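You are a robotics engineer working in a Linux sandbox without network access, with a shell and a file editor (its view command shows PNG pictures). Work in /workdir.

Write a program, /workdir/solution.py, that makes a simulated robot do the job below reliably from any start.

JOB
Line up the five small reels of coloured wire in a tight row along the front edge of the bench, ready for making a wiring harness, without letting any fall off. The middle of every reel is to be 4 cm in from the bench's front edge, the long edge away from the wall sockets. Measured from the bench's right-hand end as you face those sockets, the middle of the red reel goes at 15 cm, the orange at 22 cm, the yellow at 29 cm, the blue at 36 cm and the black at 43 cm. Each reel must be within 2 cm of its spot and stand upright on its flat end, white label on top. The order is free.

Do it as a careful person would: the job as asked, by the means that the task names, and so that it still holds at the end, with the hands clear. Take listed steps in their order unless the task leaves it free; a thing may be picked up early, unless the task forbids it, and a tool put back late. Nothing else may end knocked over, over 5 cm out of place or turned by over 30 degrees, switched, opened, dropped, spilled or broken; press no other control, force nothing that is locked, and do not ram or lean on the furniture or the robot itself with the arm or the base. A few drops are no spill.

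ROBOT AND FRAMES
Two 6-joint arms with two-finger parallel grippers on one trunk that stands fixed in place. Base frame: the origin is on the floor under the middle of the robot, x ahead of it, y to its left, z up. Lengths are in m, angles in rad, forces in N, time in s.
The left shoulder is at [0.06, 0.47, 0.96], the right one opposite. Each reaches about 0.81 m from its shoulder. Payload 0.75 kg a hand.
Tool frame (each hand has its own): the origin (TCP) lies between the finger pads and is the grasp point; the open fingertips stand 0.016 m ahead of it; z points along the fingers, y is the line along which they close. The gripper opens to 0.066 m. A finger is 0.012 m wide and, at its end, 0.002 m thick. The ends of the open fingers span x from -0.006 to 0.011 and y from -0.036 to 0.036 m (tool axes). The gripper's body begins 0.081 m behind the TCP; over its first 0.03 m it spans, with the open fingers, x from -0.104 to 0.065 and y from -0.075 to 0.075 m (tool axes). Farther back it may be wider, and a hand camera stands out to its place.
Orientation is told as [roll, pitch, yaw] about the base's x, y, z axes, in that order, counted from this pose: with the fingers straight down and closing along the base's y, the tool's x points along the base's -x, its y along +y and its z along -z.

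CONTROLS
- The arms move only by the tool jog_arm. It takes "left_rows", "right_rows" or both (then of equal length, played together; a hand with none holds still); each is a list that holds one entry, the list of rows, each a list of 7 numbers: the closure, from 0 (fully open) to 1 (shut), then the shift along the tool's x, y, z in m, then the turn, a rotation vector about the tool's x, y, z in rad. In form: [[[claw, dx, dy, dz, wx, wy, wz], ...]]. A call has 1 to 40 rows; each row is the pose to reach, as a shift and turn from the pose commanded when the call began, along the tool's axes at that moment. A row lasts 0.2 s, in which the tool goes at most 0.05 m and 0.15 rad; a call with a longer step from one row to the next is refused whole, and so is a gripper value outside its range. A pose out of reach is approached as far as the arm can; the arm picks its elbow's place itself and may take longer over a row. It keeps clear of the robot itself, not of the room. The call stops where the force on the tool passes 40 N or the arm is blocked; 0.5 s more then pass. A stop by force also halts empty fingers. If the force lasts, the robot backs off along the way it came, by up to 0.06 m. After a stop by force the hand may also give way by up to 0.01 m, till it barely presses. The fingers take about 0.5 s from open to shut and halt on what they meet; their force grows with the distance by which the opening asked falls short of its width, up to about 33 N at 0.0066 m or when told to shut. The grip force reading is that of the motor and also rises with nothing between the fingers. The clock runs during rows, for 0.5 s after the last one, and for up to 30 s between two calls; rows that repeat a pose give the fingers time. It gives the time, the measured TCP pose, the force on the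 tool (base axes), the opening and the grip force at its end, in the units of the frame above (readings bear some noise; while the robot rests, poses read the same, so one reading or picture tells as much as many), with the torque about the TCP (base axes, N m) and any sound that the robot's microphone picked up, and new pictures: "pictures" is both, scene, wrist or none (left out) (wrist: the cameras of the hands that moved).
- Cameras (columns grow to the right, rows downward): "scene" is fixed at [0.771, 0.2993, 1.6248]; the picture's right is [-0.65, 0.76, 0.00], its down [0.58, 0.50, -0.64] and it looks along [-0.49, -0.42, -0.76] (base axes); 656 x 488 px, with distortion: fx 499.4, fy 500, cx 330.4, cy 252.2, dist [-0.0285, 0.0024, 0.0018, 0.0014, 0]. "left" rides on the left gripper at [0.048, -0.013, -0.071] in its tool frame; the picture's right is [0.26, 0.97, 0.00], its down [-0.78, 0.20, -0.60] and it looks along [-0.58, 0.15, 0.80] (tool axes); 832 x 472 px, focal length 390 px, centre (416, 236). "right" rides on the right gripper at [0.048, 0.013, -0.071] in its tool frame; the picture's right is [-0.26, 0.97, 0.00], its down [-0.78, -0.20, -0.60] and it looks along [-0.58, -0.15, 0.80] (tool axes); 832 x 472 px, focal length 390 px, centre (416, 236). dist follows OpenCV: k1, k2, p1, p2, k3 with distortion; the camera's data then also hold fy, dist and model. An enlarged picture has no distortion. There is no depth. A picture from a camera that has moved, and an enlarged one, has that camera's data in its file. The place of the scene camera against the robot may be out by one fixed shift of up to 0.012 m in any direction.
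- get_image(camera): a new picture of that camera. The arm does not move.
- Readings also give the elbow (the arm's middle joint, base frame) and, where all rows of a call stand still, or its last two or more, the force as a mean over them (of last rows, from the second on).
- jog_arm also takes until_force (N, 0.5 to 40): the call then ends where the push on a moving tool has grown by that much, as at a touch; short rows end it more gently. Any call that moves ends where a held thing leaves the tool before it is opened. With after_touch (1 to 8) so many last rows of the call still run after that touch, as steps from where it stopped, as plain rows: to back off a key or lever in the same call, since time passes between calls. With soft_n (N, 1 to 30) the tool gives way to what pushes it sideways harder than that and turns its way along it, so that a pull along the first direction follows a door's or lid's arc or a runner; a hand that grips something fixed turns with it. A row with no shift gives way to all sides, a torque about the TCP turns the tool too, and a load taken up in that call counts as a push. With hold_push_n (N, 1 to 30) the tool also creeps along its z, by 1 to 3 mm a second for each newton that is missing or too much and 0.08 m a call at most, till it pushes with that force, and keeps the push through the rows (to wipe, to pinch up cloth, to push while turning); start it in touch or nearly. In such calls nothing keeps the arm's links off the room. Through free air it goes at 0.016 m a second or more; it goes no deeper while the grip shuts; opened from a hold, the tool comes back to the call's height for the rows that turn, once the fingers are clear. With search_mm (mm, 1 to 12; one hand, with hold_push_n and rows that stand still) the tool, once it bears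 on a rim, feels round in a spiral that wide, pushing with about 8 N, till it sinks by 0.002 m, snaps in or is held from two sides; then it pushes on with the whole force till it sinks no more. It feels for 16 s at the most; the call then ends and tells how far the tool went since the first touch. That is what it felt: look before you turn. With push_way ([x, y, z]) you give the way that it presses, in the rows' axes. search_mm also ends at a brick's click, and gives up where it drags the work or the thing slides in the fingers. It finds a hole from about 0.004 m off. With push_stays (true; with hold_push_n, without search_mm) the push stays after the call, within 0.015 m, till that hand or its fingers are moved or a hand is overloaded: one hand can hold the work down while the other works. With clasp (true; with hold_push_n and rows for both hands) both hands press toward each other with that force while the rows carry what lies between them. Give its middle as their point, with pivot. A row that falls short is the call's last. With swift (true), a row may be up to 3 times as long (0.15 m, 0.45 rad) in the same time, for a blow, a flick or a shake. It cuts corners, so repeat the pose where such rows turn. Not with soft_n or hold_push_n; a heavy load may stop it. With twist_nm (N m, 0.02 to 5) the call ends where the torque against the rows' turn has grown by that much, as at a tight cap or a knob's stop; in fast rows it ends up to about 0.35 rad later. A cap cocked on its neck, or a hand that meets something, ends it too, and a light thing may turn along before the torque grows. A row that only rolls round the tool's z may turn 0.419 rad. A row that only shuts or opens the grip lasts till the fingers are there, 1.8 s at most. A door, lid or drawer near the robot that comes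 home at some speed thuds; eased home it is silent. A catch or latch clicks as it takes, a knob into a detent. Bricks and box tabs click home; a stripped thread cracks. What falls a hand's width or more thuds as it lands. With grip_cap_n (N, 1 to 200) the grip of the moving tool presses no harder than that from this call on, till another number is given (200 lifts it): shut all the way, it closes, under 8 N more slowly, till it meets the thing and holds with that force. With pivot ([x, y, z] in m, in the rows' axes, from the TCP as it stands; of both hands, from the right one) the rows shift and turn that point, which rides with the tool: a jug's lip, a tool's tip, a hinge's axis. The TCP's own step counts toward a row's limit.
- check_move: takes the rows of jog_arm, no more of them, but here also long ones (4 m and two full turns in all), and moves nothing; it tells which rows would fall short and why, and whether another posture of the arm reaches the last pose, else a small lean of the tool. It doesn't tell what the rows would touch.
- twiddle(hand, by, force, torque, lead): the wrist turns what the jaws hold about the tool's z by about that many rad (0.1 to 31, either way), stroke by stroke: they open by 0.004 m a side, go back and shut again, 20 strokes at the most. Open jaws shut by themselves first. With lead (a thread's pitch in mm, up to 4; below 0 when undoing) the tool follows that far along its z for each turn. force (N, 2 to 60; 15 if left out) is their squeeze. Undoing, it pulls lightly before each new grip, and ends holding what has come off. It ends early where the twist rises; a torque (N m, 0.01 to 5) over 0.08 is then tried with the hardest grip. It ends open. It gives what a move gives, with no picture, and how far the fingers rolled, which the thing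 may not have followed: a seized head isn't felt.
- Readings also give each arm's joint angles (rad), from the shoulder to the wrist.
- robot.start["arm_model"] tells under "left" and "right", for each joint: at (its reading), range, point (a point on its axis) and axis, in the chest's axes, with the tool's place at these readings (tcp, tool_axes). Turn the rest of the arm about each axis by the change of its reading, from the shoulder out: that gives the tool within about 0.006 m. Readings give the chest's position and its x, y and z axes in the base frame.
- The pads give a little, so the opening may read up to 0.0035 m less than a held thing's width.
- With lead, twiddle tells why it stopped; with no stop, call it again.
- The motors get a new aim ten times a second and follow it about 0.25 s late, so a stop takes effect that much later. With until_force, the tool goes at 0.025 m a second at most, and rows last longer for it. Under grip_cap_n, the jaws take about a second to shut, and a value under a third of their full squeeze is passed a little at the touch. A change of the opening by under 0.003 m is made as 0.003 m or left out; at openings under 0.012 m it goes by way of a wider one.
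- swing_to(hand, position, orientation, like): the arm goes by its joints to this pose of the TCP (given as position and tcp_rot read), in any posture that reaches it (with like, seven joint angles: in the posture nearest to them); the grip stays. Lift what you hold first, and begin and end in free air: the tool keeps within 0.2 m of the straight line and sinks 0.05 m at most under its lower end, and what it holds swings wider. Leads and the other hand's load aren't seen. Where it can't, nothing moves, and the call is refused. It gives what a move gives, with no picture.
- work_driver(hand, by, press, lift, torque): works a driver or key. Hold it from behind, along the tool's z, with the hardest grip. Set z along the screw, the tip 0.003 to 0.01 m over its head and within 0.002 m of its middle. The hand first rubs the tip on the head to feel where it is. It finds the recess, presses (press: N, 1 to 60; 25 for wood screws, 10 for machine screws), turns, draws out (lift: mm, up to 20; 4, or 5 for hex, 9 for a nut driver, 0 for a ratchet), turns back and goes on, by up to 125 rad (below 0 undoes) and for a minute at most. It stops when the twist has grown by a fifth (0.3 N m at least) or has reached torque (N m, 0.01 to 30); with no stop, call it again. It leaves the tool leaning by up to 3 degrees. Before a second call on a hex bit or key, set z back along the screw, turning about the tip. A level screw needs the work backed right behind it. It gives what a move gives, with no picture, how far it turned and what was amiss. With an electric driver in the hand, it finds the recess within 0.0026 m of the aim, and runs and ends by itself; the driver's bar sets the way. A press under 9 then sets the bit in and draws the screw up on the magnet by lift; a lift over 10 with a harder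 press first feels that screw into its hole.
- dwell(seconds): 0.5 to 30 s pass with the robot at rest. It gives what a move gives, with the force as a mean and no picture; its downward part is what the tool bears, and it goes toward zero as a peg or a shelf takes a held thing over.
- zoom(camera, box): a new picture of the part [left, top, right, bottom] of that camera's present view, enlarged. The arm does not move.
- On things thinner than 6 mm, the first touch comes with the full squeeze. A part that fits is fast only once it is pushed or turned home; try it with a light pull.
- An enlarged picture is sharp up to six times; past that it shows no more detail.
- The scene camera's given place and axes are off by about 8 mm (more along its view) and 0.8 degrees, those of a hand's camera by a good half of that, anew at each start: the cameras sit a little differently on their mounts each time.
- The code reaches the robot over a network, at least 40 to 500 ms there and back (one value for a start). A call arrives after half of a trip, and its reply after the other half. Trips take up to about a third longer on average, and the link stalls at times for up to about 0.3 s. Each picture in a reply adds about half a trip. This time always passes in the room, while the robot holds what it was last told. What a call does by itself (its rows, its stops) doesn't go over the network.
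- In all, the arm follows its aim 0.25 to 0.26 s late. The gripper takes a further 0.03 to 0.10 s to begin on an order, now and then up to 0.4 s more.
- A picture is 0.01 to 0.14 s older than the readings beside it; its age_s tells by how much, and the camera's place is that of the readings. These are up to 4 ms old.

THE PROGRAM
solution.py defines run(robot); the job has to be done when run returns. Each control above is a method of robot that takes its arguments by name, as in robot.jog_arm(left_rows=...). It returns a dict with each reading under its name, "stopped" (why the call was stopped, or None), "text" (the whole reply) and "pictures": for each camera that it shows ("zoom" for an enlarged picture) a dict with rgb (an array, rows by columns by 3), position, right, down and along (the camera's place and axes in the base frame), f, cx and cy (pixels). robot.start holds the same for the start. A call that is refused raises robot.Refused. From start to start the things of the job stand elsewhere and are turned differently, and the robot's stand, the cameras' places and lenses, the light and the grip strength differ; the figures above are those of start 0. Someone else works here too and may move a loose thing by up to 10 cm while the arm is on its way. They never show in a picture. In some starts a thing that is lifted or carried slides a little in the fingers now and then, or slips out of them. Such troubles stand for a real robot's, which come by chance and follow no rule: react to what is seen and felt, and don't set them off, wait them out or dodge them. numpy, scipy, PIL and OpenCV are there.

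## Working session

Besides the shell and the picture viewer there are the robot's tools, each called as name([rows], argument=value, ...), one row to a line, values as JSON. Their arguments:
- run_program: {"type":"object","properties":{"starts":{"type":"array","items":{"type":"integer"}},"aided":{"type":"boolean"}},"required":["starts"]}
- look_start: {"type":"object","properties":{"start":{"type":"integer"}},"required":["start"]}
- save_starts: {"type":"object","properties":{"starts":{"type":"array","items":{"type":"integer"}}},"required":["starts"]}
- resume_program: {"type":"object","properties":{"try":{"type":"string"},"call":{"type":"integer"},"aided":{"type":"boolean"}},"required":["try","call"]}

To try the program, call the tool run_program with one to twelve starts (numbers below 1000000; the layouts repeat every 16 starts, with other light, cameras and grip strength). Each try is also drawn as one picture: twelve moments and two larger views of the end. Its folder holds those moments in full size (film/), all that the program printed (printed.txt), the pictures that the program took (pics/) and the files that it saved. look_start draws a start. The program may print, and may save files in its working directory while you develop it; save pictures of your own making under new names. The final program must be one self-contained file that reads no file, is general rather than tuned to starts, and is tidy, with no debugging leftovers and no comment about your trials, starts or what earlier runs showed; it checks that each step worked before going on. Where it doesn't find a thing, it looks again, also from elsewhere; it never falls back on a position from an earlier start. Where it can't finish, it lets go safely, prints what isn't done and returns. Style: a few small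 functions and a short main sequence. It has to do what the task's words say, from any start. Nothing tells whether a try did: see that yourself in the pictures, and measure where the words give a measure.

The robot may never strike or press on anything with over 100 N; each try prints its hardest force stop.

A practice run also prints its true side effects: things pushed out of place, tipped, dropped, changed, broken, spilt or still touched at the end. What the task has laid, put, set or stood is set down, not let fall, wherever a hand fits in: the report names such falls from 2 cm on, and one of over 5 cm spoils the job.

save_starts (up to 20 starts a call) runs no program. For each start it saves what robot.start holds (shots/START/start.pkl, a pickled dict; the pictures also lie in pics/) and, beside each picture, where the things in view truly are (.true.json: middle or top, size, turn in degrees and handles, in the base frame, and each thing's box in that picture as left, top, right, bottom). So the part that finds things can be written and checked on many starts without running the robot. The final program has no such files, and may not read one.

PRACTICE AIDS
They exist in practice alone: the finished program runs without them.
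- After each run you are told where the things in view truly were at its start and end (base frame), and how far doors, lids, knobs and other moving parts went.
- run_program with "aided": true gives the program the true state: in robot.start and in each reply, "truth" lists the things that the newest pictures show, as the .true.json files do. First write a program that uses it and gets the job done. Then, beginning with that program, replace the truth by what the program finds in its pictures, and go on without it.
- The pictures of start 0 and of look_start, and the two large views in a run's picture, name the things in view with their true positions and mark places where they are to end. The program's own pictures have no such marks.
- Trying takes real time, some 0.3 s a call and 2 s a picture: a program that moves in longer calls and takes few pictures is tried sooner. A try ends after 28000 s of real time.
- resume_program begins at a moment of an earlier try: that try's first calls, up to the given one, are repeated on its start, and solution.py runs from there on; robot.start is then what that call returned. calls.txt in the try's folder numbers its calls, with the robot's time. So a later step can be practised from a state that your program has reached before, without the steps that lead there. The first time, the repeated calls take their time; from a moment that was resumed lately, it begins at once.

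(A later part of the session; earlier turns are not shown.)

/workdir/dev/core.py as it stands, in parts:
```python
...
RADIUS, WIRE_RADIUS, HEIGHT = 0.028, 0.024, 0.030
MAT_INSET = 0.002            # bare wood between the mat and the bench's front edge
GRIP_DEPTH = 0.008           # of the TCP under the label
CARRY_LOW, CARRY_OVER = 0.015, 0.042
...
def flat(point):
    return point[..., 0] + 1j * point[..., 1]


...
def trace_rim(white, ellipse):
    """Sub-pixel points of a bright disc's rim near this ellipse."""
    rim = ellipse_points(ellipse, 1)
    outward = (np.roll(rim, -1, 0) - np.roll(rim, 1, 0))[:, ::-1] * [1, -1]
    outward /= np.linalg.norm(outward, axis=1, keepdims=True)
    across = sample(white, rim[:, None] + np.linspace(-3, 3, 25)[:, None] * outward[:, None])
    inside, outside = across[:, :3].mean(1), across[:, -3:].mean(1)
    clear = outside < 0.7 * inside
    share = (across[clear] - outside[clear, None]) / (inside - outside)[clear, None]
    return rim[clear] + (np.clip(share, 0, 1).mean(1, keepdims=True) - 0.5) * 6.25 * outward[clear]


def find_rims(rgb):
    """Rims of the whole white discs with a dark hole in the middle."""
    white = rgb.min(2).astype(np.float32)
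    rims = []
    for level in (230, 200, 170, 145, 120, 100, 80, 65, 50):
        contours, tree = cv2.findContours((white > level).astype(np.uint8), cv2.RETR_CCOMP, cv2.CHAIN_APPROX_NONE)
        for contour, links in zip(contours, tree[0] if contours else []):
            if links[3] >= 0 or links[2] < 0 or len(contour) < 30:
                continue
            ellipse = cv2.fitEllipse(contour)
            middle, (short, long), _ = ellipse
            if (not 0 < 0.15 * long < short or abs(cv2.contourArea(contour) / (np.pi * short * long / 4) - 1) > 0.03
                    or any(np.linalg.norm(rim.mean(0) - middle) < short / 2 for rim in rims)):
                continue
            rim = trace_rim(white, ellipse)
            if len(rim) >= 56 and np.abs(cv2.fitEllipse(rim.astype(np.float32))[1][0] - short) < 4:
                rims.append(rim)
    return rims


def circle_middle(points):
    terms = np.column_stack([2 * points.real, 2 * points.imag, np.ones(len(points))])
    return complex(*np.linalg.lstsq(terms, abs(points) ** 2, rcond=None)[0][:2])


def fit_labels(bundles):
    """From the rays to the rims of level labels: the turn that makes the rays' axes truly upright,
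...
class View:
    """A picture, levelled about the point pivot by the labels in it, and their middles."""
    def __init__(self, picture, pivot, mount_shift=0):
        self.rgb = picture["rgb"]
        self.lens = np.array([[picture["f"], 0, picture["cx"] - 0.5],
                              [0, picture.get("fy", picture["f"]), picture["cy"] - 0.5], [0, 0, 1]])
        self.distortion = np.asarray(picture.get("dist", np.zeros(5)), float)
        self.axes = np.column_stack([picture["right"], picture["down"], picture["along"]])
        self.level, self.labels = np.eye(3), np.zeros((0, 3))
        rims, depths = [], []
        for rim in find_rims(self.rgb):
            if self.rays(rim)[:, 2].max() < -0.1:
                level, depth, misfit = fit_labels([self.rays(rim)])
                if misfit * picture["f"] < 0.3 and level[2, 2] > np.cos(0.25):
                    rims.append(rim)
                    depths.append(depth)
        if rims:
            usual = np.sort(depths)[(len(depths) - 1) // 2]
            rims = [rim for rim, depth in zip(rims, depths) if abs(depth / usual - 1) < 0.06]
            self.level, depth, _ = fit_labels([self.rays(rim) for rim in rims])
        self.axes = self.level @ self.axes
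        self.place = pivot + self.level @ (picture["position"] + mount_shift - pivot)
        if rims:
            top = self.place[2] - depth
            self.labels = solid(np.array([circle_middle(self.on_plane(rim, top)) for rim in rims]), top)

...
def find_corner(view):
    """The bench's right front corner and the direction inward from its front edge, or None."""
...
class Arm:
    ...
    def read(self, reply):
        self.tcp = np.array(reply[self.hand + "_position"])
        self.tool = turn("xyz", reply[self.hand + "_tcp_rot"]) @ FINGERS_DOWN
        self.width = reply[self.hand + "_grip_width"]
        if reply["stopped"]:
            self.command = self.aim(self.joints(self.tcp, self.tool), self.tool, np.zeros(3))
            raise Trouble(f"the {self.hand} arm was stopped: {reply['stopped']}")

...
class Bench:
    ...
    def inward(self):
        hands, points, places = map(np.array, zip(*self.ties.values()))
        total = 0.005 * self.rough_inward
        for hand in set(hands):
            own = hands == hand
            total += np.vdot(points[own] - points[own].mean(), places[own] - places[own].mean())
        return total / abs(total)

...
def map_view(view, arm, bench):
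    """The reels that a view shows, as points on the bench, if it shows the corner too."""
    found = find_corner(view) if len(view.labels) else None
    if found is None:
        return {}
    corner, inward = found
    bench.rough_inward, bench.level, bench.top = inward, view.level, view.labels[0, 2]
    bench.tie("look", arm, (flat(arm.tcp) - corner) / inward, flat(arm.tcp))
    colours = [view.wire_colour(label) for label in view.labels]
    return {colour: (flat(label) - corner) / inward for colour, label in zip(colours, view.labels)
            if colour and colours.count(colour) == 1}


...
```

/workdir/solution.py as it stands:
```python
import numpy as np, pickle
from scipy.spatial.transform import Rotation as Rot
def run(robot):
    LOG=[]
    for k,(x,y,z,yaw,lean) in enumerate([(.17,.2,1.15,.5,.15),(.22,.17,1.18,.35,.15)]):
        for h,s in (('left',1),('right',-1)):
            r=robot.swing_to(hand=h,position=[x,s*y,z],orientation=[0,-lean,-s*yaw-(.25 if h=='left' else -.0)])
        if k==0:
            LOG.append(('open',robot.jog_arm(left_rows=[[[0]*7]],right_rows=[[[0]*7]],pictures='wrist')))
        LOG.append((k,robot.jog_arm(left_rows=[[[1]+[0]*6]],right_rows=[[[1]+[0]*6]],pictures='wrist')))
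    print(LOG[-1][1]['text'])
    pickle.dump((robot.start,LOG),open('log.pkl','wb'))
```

View /tmp/t.png

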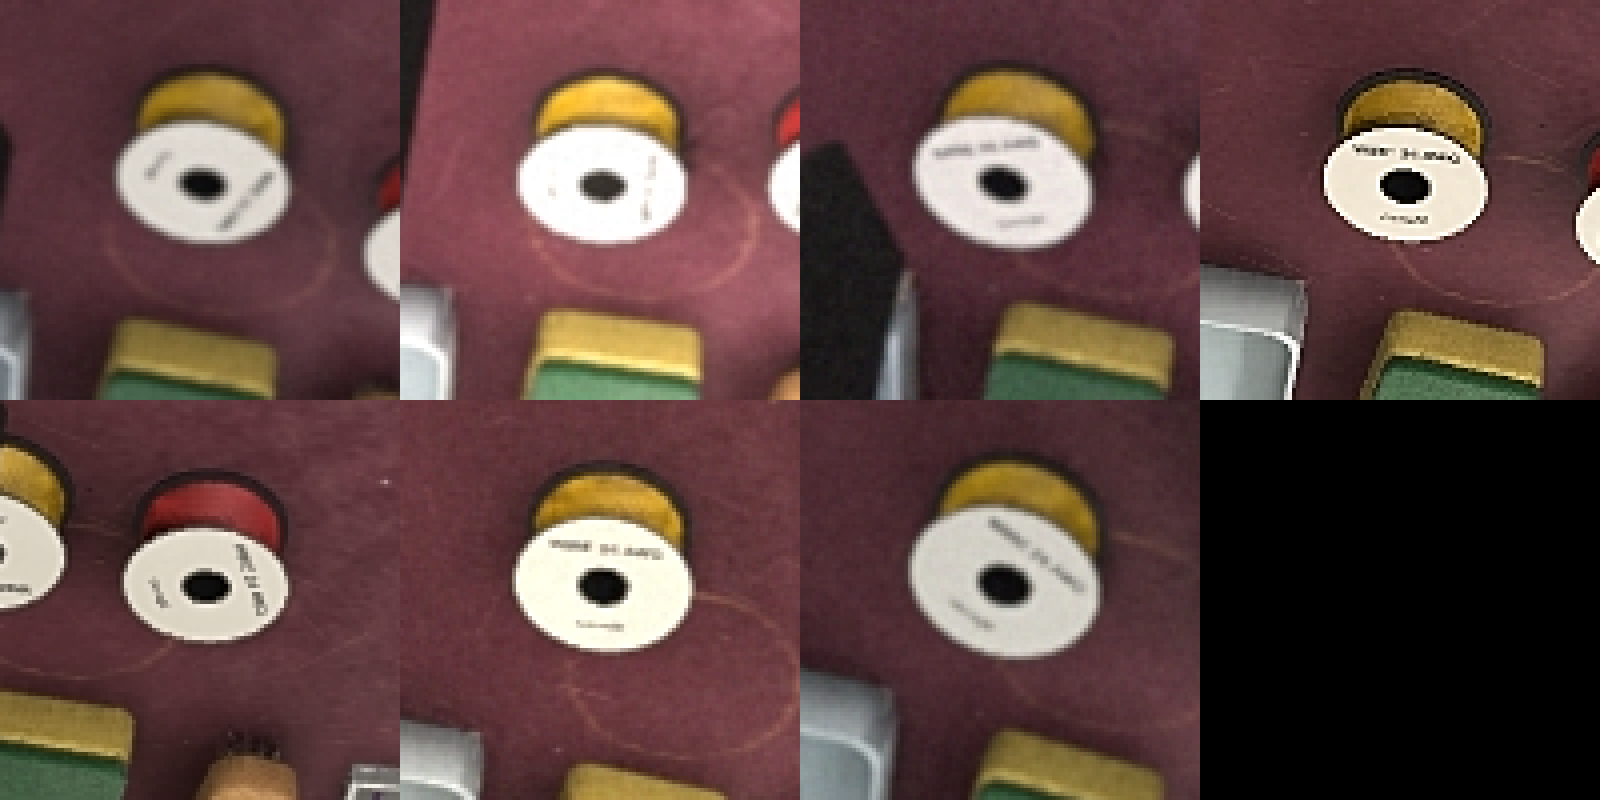

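```bash
cd /workdir/dev; sed -i 's/            rim = trace_rim(white, ellipse)/            rim = trace_rim(white ** 2.2, ellipse)/; s/clear = outside < 0.7 \* inside/clear = outside < 0.45 * inside/' core.py; python ev8.py | grep yaw
```

```text
0 left 1 sh[-2.1 -1.8  3.2] top0.8327 n1 t0.05 yaw3.6 blue(-3.6,-4.8)
0 right open sh[-0.4 -1.8  5.3] top0.8288 n4 t0.06 yaw0.2 yellow(-3.9,-1.5) orange(-4.6,-4.7) black(-4.6,-3.5) red(-4.3,-2.2)
0 right 1 sh[-0.4 -1.8  5.3] top0.8324 n2 t0.05 yaw0.1 orange(-4.4,-5.3) blue(-4.0,-6.2)
5 right open sh[-0.9 -4.1  3.5] top0.8312 n4 t0.06 yaw1.7 orange(-5.8,-8.3) black(-6.0,-6.3) red(-5.3,-4.0) yellow(-5.4,-2.8)
5 right 1 sh[-0.9 -4.1  3.5] top0.8281 n1 t0.05 yaw1.3 blue(-3.7,-4.4)
7 left 1 sh[-2.5  3.4  4.4] top0.8306 n1 t0.05 yaw-6.5 blue(-3.6,-6.3)
7 right open sh[ 2.3  3.6 -1.3] top0.8317 n3 t0.07 yaw2.1 red(-4.0,-2.2) yellow(-3.8,-1.6) black(-4.3,-3.5)
7 right 0 sh[ 2.3  3.6 -1.3] top0.8284 n1 t0.05 yaw2.2 blue(-3.6,-2.8)
7 right 1 sh[ 2.3  3.6 -1.3] top0.8320 n4 t0.07 yaw2.4 orange(-3.4,-4.1) yellow(-3.5,-1.7) black(-3.6,-3.3) blue(-3.4,-5.0)
10 left 1 sh[-1.1  1.6 11.1] top0.8324 n1 t0.06 yaw0.2 blue(-3.7,-6.0)
10 right open sh[-5.2 -1.1 -1.4] top0.8321 n4 t0.08 yaw-1.8 orange(-3.9,-5.5) black(-3.9,-4.1) red(-3.7,-2.6) yellow(-3.6,-1.9)
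11 left 1 sh[-0.7  1.4 -2.1] top0.8299 n1 t0.05 yaw1.8 blue(-3.5,-5.0)
11 right open sh[ 3.2 -1.6  2.5] top0.8334 n3 t0.06 yaw1.1 orange(-4.4,-5.6) black(-4.4,-4.3) red(-4.2,-2.9)
11 right 1 sh[ 3.2 -1.6  2.5] top0.8343 n2 t0.06 yaw0.5 yellow(-3.6,-2.2) blue(-4.1,-6.9)
13 left 1 sh[ 3.   2.2 -7.1] top0.8315 n2 t0.05 yaw2.2 orange(-3.1,-4.4) blue(-3.0,-5.2)
13 right open sh[ 0.6  0.1 -2.7] top0.8336 n3 t0.06 yaw-0.4 yellow(-4.1,-2.1) black(-4.7,-5.2) red(-4.4,-3.6)
13 right 0 sh[ 0.6  0.1 -2.7] top0.7999 n1 t0.05 yaw0.3 blue(0.1,18.6)
13 right 1 sh[ 0.6  0.1 -2.7] top0.8309 n3 t0.07 yaw-0.2 orange(-3.7,-4.4) black(-3.6,-3.2) blue(-3.7,-6.0)
14 left 0 sh[-6.1 -3.9  7.8] top0.8311 n1 t0.04 yaw-2.3 blue(-3.4,-8.0)
14 left 1 sh[-6.1 -3.9  7.8] top0.8310 n2 t0.05 yaw-2.1 red(-4.1,-5.9) blue(-3.0,-8.9)
```

```bash
cd /workdir/dev; sed -i 's/    return rim\[clear\] + (np.clip(share, 0, 1).mean(1, keepdims=True) - 0.5) \* 6.25 \* outward\[clear\]/    return rim[clear] + ((np.clip(share, 0, 1).mean(1, keepdims=True) - 0.5) * 6.25 - GLOW) * outward[clear]/; s/^MAT_INSET = 0.002 /MAT_INSET = 0.005 /; s/^GRIP_DEPTH = /GLOW = 0.2                   # px by which a white label looks wider than it is\nGRIP_DEPTH = /' core.py; python ev8.py | grep yaw
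cat > ev10.py <<'E'
import pickle,numpy as np,time
from core import *
np.set_printoptions(precision=2,suppress=True,linewidth=220)
for s in [0,5,7,10,11,13,14]:
    st,L=pickle.load(open(f'../runs/007_start{s}/log.pkl','rb'))
    for tag,r in L:
      for h in ('left','right'):
        p=r['pictures'][h]; v=View(p,p['position']); v.axes=np.column_stack([p["right"], p["down"], p["along"]])
        out=[]
        for rim in find_rims(p['rgb']):
            level,depth,mis=fit_labels([v.rays(rim)])
            rays=v.rays(rim)@level.T; pts=flat(rays)/-rays[:,2]*depth; e=(abs(pts-circle_middle(pts))-RADIUS)*-rays[:,2]/depth*p['f']
            out.append(f"[{len(rim)} z{p['position'][2]-depth:.3f} m{mis*p['f']:.2f} x{abs(e).max():.2f}]")
        print(s,h,tag,*out)
E
python ev10.py
```

```text
0 left 1 sh[-2.1 -1.8  3.2] top0.8303 n1 t0.05 yaw3.6 blue(0.6,-1.2)
0 right open sh[-0.4 -1.8  5.3] top0.8267 n4 t0.06 yaw0.1 yellow(0.9,-0.4) orange(0.6,-0.1) black(0.6,-0.2) red(0.8,-0.2)
0 right 1 sh[-0.4 -1.8  5.3] top0.8308 n2 t0.05 yaw0.0 orange(0.3,-1.9) blue(0.4,-1.7)
5 right open sh[-0.9 -4.1  3.5] top0.8291 n4 t0.06 yaw1.7 orange(-0.6,-3.8) black(-0.8,-3.0) red(-0.5,-2.1) yellow(-0.5,-1.8)
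5 right 1 sh[-0.9 -4.1  3.5] top0.8266 n1 t0.05 yaw1.2 blue(0.7,-0.1)
7 left 1 sh[-2.5  3.4  4.4] top0.8277 n1 t0.05 yaw-6.5 blue(0.6,-2.2)
7 right open sh[ 2.3  3.6 -1.3] top0.8292 n3 t0.06 yaw2.1 red(0.8,-0.5) yellow(1.2,-0.7) black(0.7,-0.5)
7 right 0 sh[ 2.3  3.6 -1.3] top0.8273 n1 t0.05 yaw2.2 blue(0.8,1.1)
7 right 1 sh[ 2.3  3.6 -1.3] top0.8292 n4 t0.07 yaw2.4 orange(1.1,-0.3) yellow(1.2,-0.9) black(1.1,-0.5) blue(0.9,-0.2)
10 left 1 sh[-1.1  1.6 11.1] top0.8303 n1 t0.06 yaw0.2 blue(0.5,-2.5)
10 right open sh[-5.2 -1.1 -1.4] top0.8300 n4 t0.08 yaw-1.8 orange(1.3,-0.6) black(1.3,-0.6) red(1.4,-0.7) yellow(1.4,-0.9)
11 left 1 sh[-0.7  1.4 -2.1] top0.8271 n1 t0.05 yaw1.8 blue(0.8,-0.8)
11 right open sh[ 3.2 -1.6  2.5] top0.8312 n3 t0.06 yaw1.0 orange(0.8,-1.2) black(0.8,-1.2) red(0.8,-1.2)
11 right 1 sh[ 3.2 -1.6  2.5] top0.8315 n2 t0.05 yaw0.5 yellow(1.1,-1.4) blue(0.4,-1.6)
13 left 1 sh[ 3.   2.2 -7.1] top0.8288 n2 t0.05 yaw2.2 orange(1.3,-0.9) blue(1.1,-0.8)
13 right open sh[ 0.6  0.1 -2.7] top0.8313 n3 t0.06 yaw-0.4 yellow(0.5,-1.2) black(0.3,-1.8) red(0.4,-1.4)
13 right 0 sh[ 0.6  0.1 -2.7] top0.7990 n1 t0.05 yaw0.1 blue(4.4,23.5)
13 right 1 sh[ 0.6  0.1 -2.7] top0.8289 n3 t0.07 yaw-0.3 orange(0.8,-0.7) black(1.0,-0.6) blue(0.6,-1.1)
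14 left 0 sh[-6.1 -3.9  7.8] top0.8289 n1 t0.04 yaw-2.3 blue(0.6,-4.4)
14 left 1 sh[-6.1 -3.9  7.8] top0.8284 n2 t0.04 yaw-2.1 red(0.6,-3.9) blue(0.9,-3.5)
0 left open [72 z0.835 m0.09 x0.49] [72 z0.831 m0.15 x0.91] [72 z0.830 m0.14 x1.00] [72 z0.836 m0.13 x0.73]
0 right open [72 z0.834 m0.13 x0.95] [72 z0.839 m0.11 x0.76] [72 z0.834 m0.12 x0.51] [72 z0.833 m0.12 x0.55]
0 left 0 [72 z0.834 m0.10 x0.64]
0 right 0
0 left 1 [72 z0.834 m0.09 x0.58]
0 right 1 [72 z0.841 m0.13 x1.53] [72 z0.836 m0.09 x0.79]
5 left open [72 z0.825 m0.12 x0.38] [72 z0.829 m0.15 x1.32] [72 z0.829 m0.15 x1.01] [72 z0.824 m0.13 x0.56]
5 right open [72 z0.829 m0.11 x0.51] [72 z0.824 m0.09 x0.61] [72 z0.832 m0.11 x0.43] [72 z0.833 m0.09 x0.42]
5 left 0 [72 z0.825 m0.09 x0.55]
5 right 0
5 left 1 [72 z0.826 m0.08 x0.58]
5 right 1 [72 z0.827 m0.09 x0.63]
7 left open [72 z0.829 m0.12 x0.80] [66 z0.836 m0.13 x1.07] [72 z0.831 m0.10 x0.56] [72 z0.832 m0.11 x0.71] [72 z0.827 m0.13 x0.78] [70 z0.952 m0.96 x3.74]
7 right open [72 z0.829 m0.11 x0.60] [72 z0.832 m0.13 x0.71] [72 z0.829 m0.10 x0.67]
7 left 0
7 right 0 [71 z0.776 m0.57 x1.94] [72 z0.828 m0.10 x0.91]
7 left 1 [72 z0.831 m0.10 x0.58] [72 z0.751 m0.59 x1.84]
7 right 1 [72 z0.830 m0.11 x0.73] [72 z0.834 m0.11 x0.71] [72 z0.829 m0.10 x0.65] [72 z0.829 m0.10 x0.74]
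10 left open [72 z0.845 m0.15 x0.78] [72 z0.840 m0.14 x1.08] [72 z0.842 m0.13 x0.89] [72 z0.841 m0.10 x0.53] [65 z0.819 m0.41 x1.47] [70 z0.909 m0.88 x3.05]
10 right open [72 z0.828 m0.18 x1.33] [72 z0.832 m0.20 x2.08] [72 z0.825 m0.13 x0.50] [72 z0.832 m0.15 x0.59]
10 left 0 [72 z0.840 m0.09 x0.52]
10 right 0
10 left 1 [70 z0.810 m0.63 x2.35] [72 z0.840 m0.10 x0.59]
10 right 1
11 left open [72 z0.838 m0.11 x1.10] [72 z0.829 m0.15 x1.26] [72 z0.829 m0.14 x0.64] [72 z0.831 m0.13 x0.88] [72 z0.830 m0.11 x0.87] [69 z0.911 m0.84 x2.50]
11 right open [72 z0.828 m0.14 x1.55] [72 z0.829 m0.15 x1.07] [72 z0.831 m0.12 x0.40]
11 left 0 [72 z0.829 m0.12 x0.55]
11 right 0 [68 z0.808 m0.21 x0.66]
11 left 1 [72 z0.830 m0.09 x0.64]
11 right 1 [72 z0.833 m0.14 x0.67] [72 z0.827 m0.09 x0.58]
13 left open [72 z0.828 m0.11 x0.65] [72 z0.825 m0.12 x0.84] [72 z0.823 m0.10 x0.65] [72 z0.825 m0.12 x0.65] [72 z0.821 m0.11 x0.66]
13 right open [72 z0.833 m0.11 x0.60] [72 z0.828 m0.13 x0.95] [72 z0.828 m0.13 x1.01]
13 left 0 [72 z0.826 m0.10 x0.58] [72 z0.822 m0.10 x0.61]
13 right 0 [69 z0.796 m0.29 x1.48]
13 left 1 [72 z0.827 m0.10 x0.48] [72 z0.822 m0.08 x0.72]
13 right 1 [72 z0.828 m0.10 x0.67] [72 z0.826 m0.09 x0.63] [72 z0.825 m0.08 x0.81] [67 z0.821 m0.76 x2.37] [69 z0.811 m0.69 x2.41]
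14 left open [72 z0.829 m0.13 x0.63] [72 z0.830 m0.13 x0.81] [72 z0.833 m0.13 x0.82] [72 z0.832 m0.10 x0.46] [72 z0.831 m0.08 x0.65] [67 z0.984 m0.88 x3.15]
14 right open [72 z0.834 m0.11 x0.82] [72 z0.828 m0.16 x0.67] [72 z0.836 m0.10 x0.86]
14 left 0 [72 z0.833 m0.08 x0.60]
14 right 0 [72 z0.834 m0.12 x0.75] [62 z0.805 m0.15 x0.71] [72 z0.837 m0.10 x0.75] [72 z0.832 m0.10 x0.85]
14 left 1 [72 z0.832 m0.10 x0.72] [72 z0.831 m0.08 x0.66]
14 right 1 [65 z0.826 m0.10 x0.75] [72 z0.835 m0.08 x0.47] [72 z0.832 m0.09 x0.75] [72 z0.833 m0.08 x0.67] [72 z0.832 m0.08 x0.87]
```

```bash
cd /workdir/dev; python - <<'E'
s=open('core.py').read()
s=s.replace("MAT_INSET = 0.005 ","MAT_INSET = 0.0045")
s=s.replace("abs(depth / usual - 1) < 0.06","abs(depth / usual - 1) < 0.04")
s=s.replace('misfit * picture["f"] < 0.3 and','misfit * picture["f"] < 0.27 and')
s=s.replace("found = find_corner(view) if len(view.labels) else None","found = find_corner(view) if len(view.labels) > 1 else None")
open('core.py','w').write(s)
E
cat > tail.py <<'E'


import pickle, traceback, time as _time
np.set_printoptions(precision=4, suppress=True, linewidth=200)
class Proxy:
    def __init__(self, robot):
        self._r, self.log, self.n = robot, [], 0
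        self.start, self.Refused = robot.start, robot.Refused
    def __getattr__(self, name):
        def call(**kw):
            try:
                r = getattr(self._r, name)(**kw)
            except self.Refused as e:
                self.n += 1; print(f"   #{self.n} {name} REFUSED {e}"); raise
            self.n += 1
            self.log.append((name, kw, {k: v for k, v in r.items() if k != 'pictures'}))
            h = kw.get('hand') or ('left' if 'left_rows' in kw else 'right' if 'right_rows' in kw else None)
            if h:
                n = len(kw[h + '_rows'][0]) if name == 'jog_arm' else ''
                print(f"   #{self.n} t{r['time']:.1f} {name} {n} {h} p{np.array(r[h+'_position'])} r{np.array(r[h+'_tcp_rot'])} F{np.array(r[h+'_force'])} w{r[h+'_grip_width']} {r['stopped'] or ''} {'SOUND '+r['text'][-200:] if 'ound' in r['text'] or 'thud' in r['text'] else ''}")
            else:
                print(f"   #{self.n} {name} {kw}", *[np.array(t['centre']) for t in r.get('truth', []) if 'reel' in t['name']])
            return r
        return call
def traced(f, show):
    def g(*a, **k):
        r = f(*a, **k)
        print(f.__name__, show(r, *a))
        return r
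    return g
def c(z): return f"({z.real*1000:.1f},{z.imag*1000:.1f})"
survey = traced(survey, lambda r, arms, b: {k: c(v) for k, v in r.items()} | {'top': round(b.top, 4), 'yaw': round(np.degrees(np.angle(b.inward())), 2)})
plan = traced(plan, lambda m, *a: m and f"cost {m.cost:.1f} {m.colour} {m.arm.hand} {c(m.start)} -> {c(m.goal)} lean {np.degrees(m.lean):.0f} yaws {np.degrees(m.yaws)}")
sight = traced(sight, lambda r, arm, col, exp, w: f"{r[0]} diff {(r[0]-exp)*1000} level {np.degrees(Rotation.from_matrix(r[1]).as_rotvec())}")
held_offset = traced(held_offset, lambda r, *a: c(complex(r)))
route = traced(route, lambda r, *a: ([c(z) for z in r[0]], r[1]))
find_mount_shift = traced(find_mount_shift, lambda r, *a: r)
_run = run
def run(robot):
    p = Proxy(robot)
    try:
        _run(p)
    except Exception:
        print(traceback.format_exc())
    pickle.dump(p.log, open('log.pkl', 'wb'))
E
cat core.py tail.py > ../solution.py
```

```text
(no output)
```

run_program(starts=[0], aided=true)

```text
start 0: the program ran to its end; ended at 227 s after 161 calls; force stops 0; side effects: none; picture: runs/008_start0/film.png
truly, at the start (base frame, m): wire reel middle [0.52, -0.113, 0.815], turned -74.0 degrees; electronics bench middle [0.773, 0.55, 0.4], turned -90.0 degrees; wire reel middle [0.51, 0.11, 0.815], turned -90.0 degrees; wire reel middle [0.503, -0.201, 0.815], turned -21.0 degrees; wire reel middle [0.48, 0.22, 0.815], turned -90.0 degrees; wire reel middle [0.52, 0.0, 0.815], turned -90.0 degrees; meter probe middle [0.622, 0.112, 0.805], turned -90.0 degrees; probe lead middle [0.622, 0.255, 0.815]; meter probe middle [0.652, 0.112, 0.805], turned -90.0 degrees; multimeter dial middle [0.677, 0.25, 0.839], turned to 0.0 degrees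 (shut 0.0, open 120.0); probe lead middle [0.693, 0.151, 0.809]; multimeter middle [0.689, 0.25, 0.82], turned -90.0 degrees; lithium cell middle [0.68, 0.02, 0.812], turned -90.0 degrees; lithium cell middle [0.68, -0.014, 0.812], turned -90.0 degrees
truly, at the end (base frame, m): wire reel middle [0.393, -0.202, 0.815], turned -72.0 degrees; electronics bench middle [0.773, 0.55, 0.4], turned -90.0 degrees; wire reel middle [0.39, -0.129, 0.815], turned -82.0 degrees; wire reel middle [0.388, -0.059, 0.815], turned 0.0 degrees; wire reel middle [0.388, 0.005, 0.815], turned -113.0 degrees; wire reel middle [0.389, 0.079, 0.815], turned -76.0 degrees; probe lead middle [0.622, 0.255, 0.815]
truly, parts that move: multimeter dial turns from 0 (shut) to 120 (open) degrees: 0 at the start, 0 to 0 on the way, 0 at the end; charge button slides from 0 (shut) to 3 (open) mm: -0 at the start, -0 to -0 on the way, -0 at the end; second sprung contact slides from 0 (shut) to 3 (open) mm: -0 at the start, -0 to -0 on the way, -0 at the end; first sprung contact slides from 0 (shut) to 3 (open) mm: -0 at the start, -0 to -0 on the way, -0 at the end; test motor disc turns from 0 (shut) to 360 (open) degrees: -0 at the start, -0 to -0 on the way, -0 at the end
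m 3 right p[ 0.4795 -0.0002  0.8243] r[ 0.009 -0.419  0.843] F[-12.4 -12.3   3.1] w0.0549  
route (['(126.6,350.7)', '(135.0,292.5)', '(97.5,217.5)', '(85.0,217.5)', '(40.0,220.0)'], 0.015)
   #146 t202.4 jog_arm 5 right p[0.4809 0.0017 0.8363] r[ 0.009 -0.415  0.843] F[ 4.4  4.4 -9.9] w0.0549  
   #147 t203.6 jog_arm 3 right p[0.4794 0.0001 0.8415] r[ 0.009 -0.417  0.843] F[19.4 20.8 -6. ] w0.0549  
   #148 get_image {'camera': 'right'} [ 0.393 -0.202  0.815] [0.477 0.    0.832] [ 0.388 -0.059  0.815] [0.388 0.005 0.815] [0.389 0.079 0.815]
held_offset (0.6,-1.8)
   #149 t208.9 jog_arm 23 right p[ 0.3903 -0.1317  0.8385] r[ 0.014 -0.414  1.145] F[13.  10.  -6.4] w0.0549  
   #150 get_image {'camera': 'right'} [ 0.393 -0.202  0.815] [ 0.388 -0.133  0.829] [ 0.388 -0.059  0.815] [0.388 0.005 0.815] [0.389 0.079 0.815]
held_offset (0.0,0.0)
   #151 t210.3 jog_arm 3 right p[ 0.3923 -0.1298  0.8406] r[ 0.011 -0.421  1.142] F[-10.4  -8.2   1.4] w0.0549  
   #152 t212.4 jog_arm 8 right p[ 0.3912 -0.128   0.8243] r[ 0.009 -0.426  1.143] F[-5.4 -5.3 11. ] w0.0549  
   #153 t213.2 jog_arm 1 right p[ 0.3913 -0.128   0.8244] r[ 0.011 -0.426  1.143] F[-3.1 -2.5 -2.9] w0.0549  
   #154 t215.0 jog_arm 3 right p[ 0.3913 -0.1283  0.8243] r[ 0.007 -0.426  1.148] F[-3.4 -2.  -0.8] w0.0661  
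   #155 t217.2 jog_arm 8 right p[ 0.3862 -0.1419  0.8625] r[ 0.009 -0.421  1.145] F[11.  10.6 -7. ] w0.0661  
   #156 t219.2 jog_arm 7 right p[ 0.3808 -0.1572  0.9407] r[ 0.005 -0.428  1.15 ] F[ 0.6  2.1 -9.6] w0.0661  
   #157 t221.2 swing_to  right p[ 0.2548 -0.1603  1.1453] r[-0.073 -0.129  0.279] F[ 1.8  1.2 -7.9] w0.0661  
   #158 t222.7 jog_arm 3 right p[ 0.2543 -0.161   1.147 ] r[-0.073 -0.134  0.272] F[3.9 8.1 1.4] w0.0  
   #159 get_image {'camera': 'right'} [ 0.393 -0.202  0.815] [ 0.39  -0.129  0.815] [ 0.388 -0.059  0.815] [0.388 0.005 0.815] [0.389 0.079 0.815]
   #160 t225.3 jog_arm 3 right p[ 0.2535 -0.1605  1.1471] r[-0.072 -0.131  0.274] F[-0.1  1.8  1.6] w0.0658  
survey {'black': '(39.5,429.5)', 'red': '(43.7,147.5)', 'blue': '(39.0,355.2)', 'yellow': '(38.6,291.0)', 'orange': '(40.3,220.2)', 'top': np.float64(0.8288), 'yaw': np.float64(-0.0)}
plan None
done: the red reel is 4 mm from its spot
done: the orange reel is 0 mm from its spot
done: the yellow reel is 2 mm from its spot
done: the blue reel is 5 mm from its spot
done: the black reel is 1 mm from its spot
   #161 t226.9 swing_to  right p[ 0.2615 -0.3484  1.0553] r[-0.007  0.028  0.399] F[9.8 7.3 5.3] w0.0658
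```

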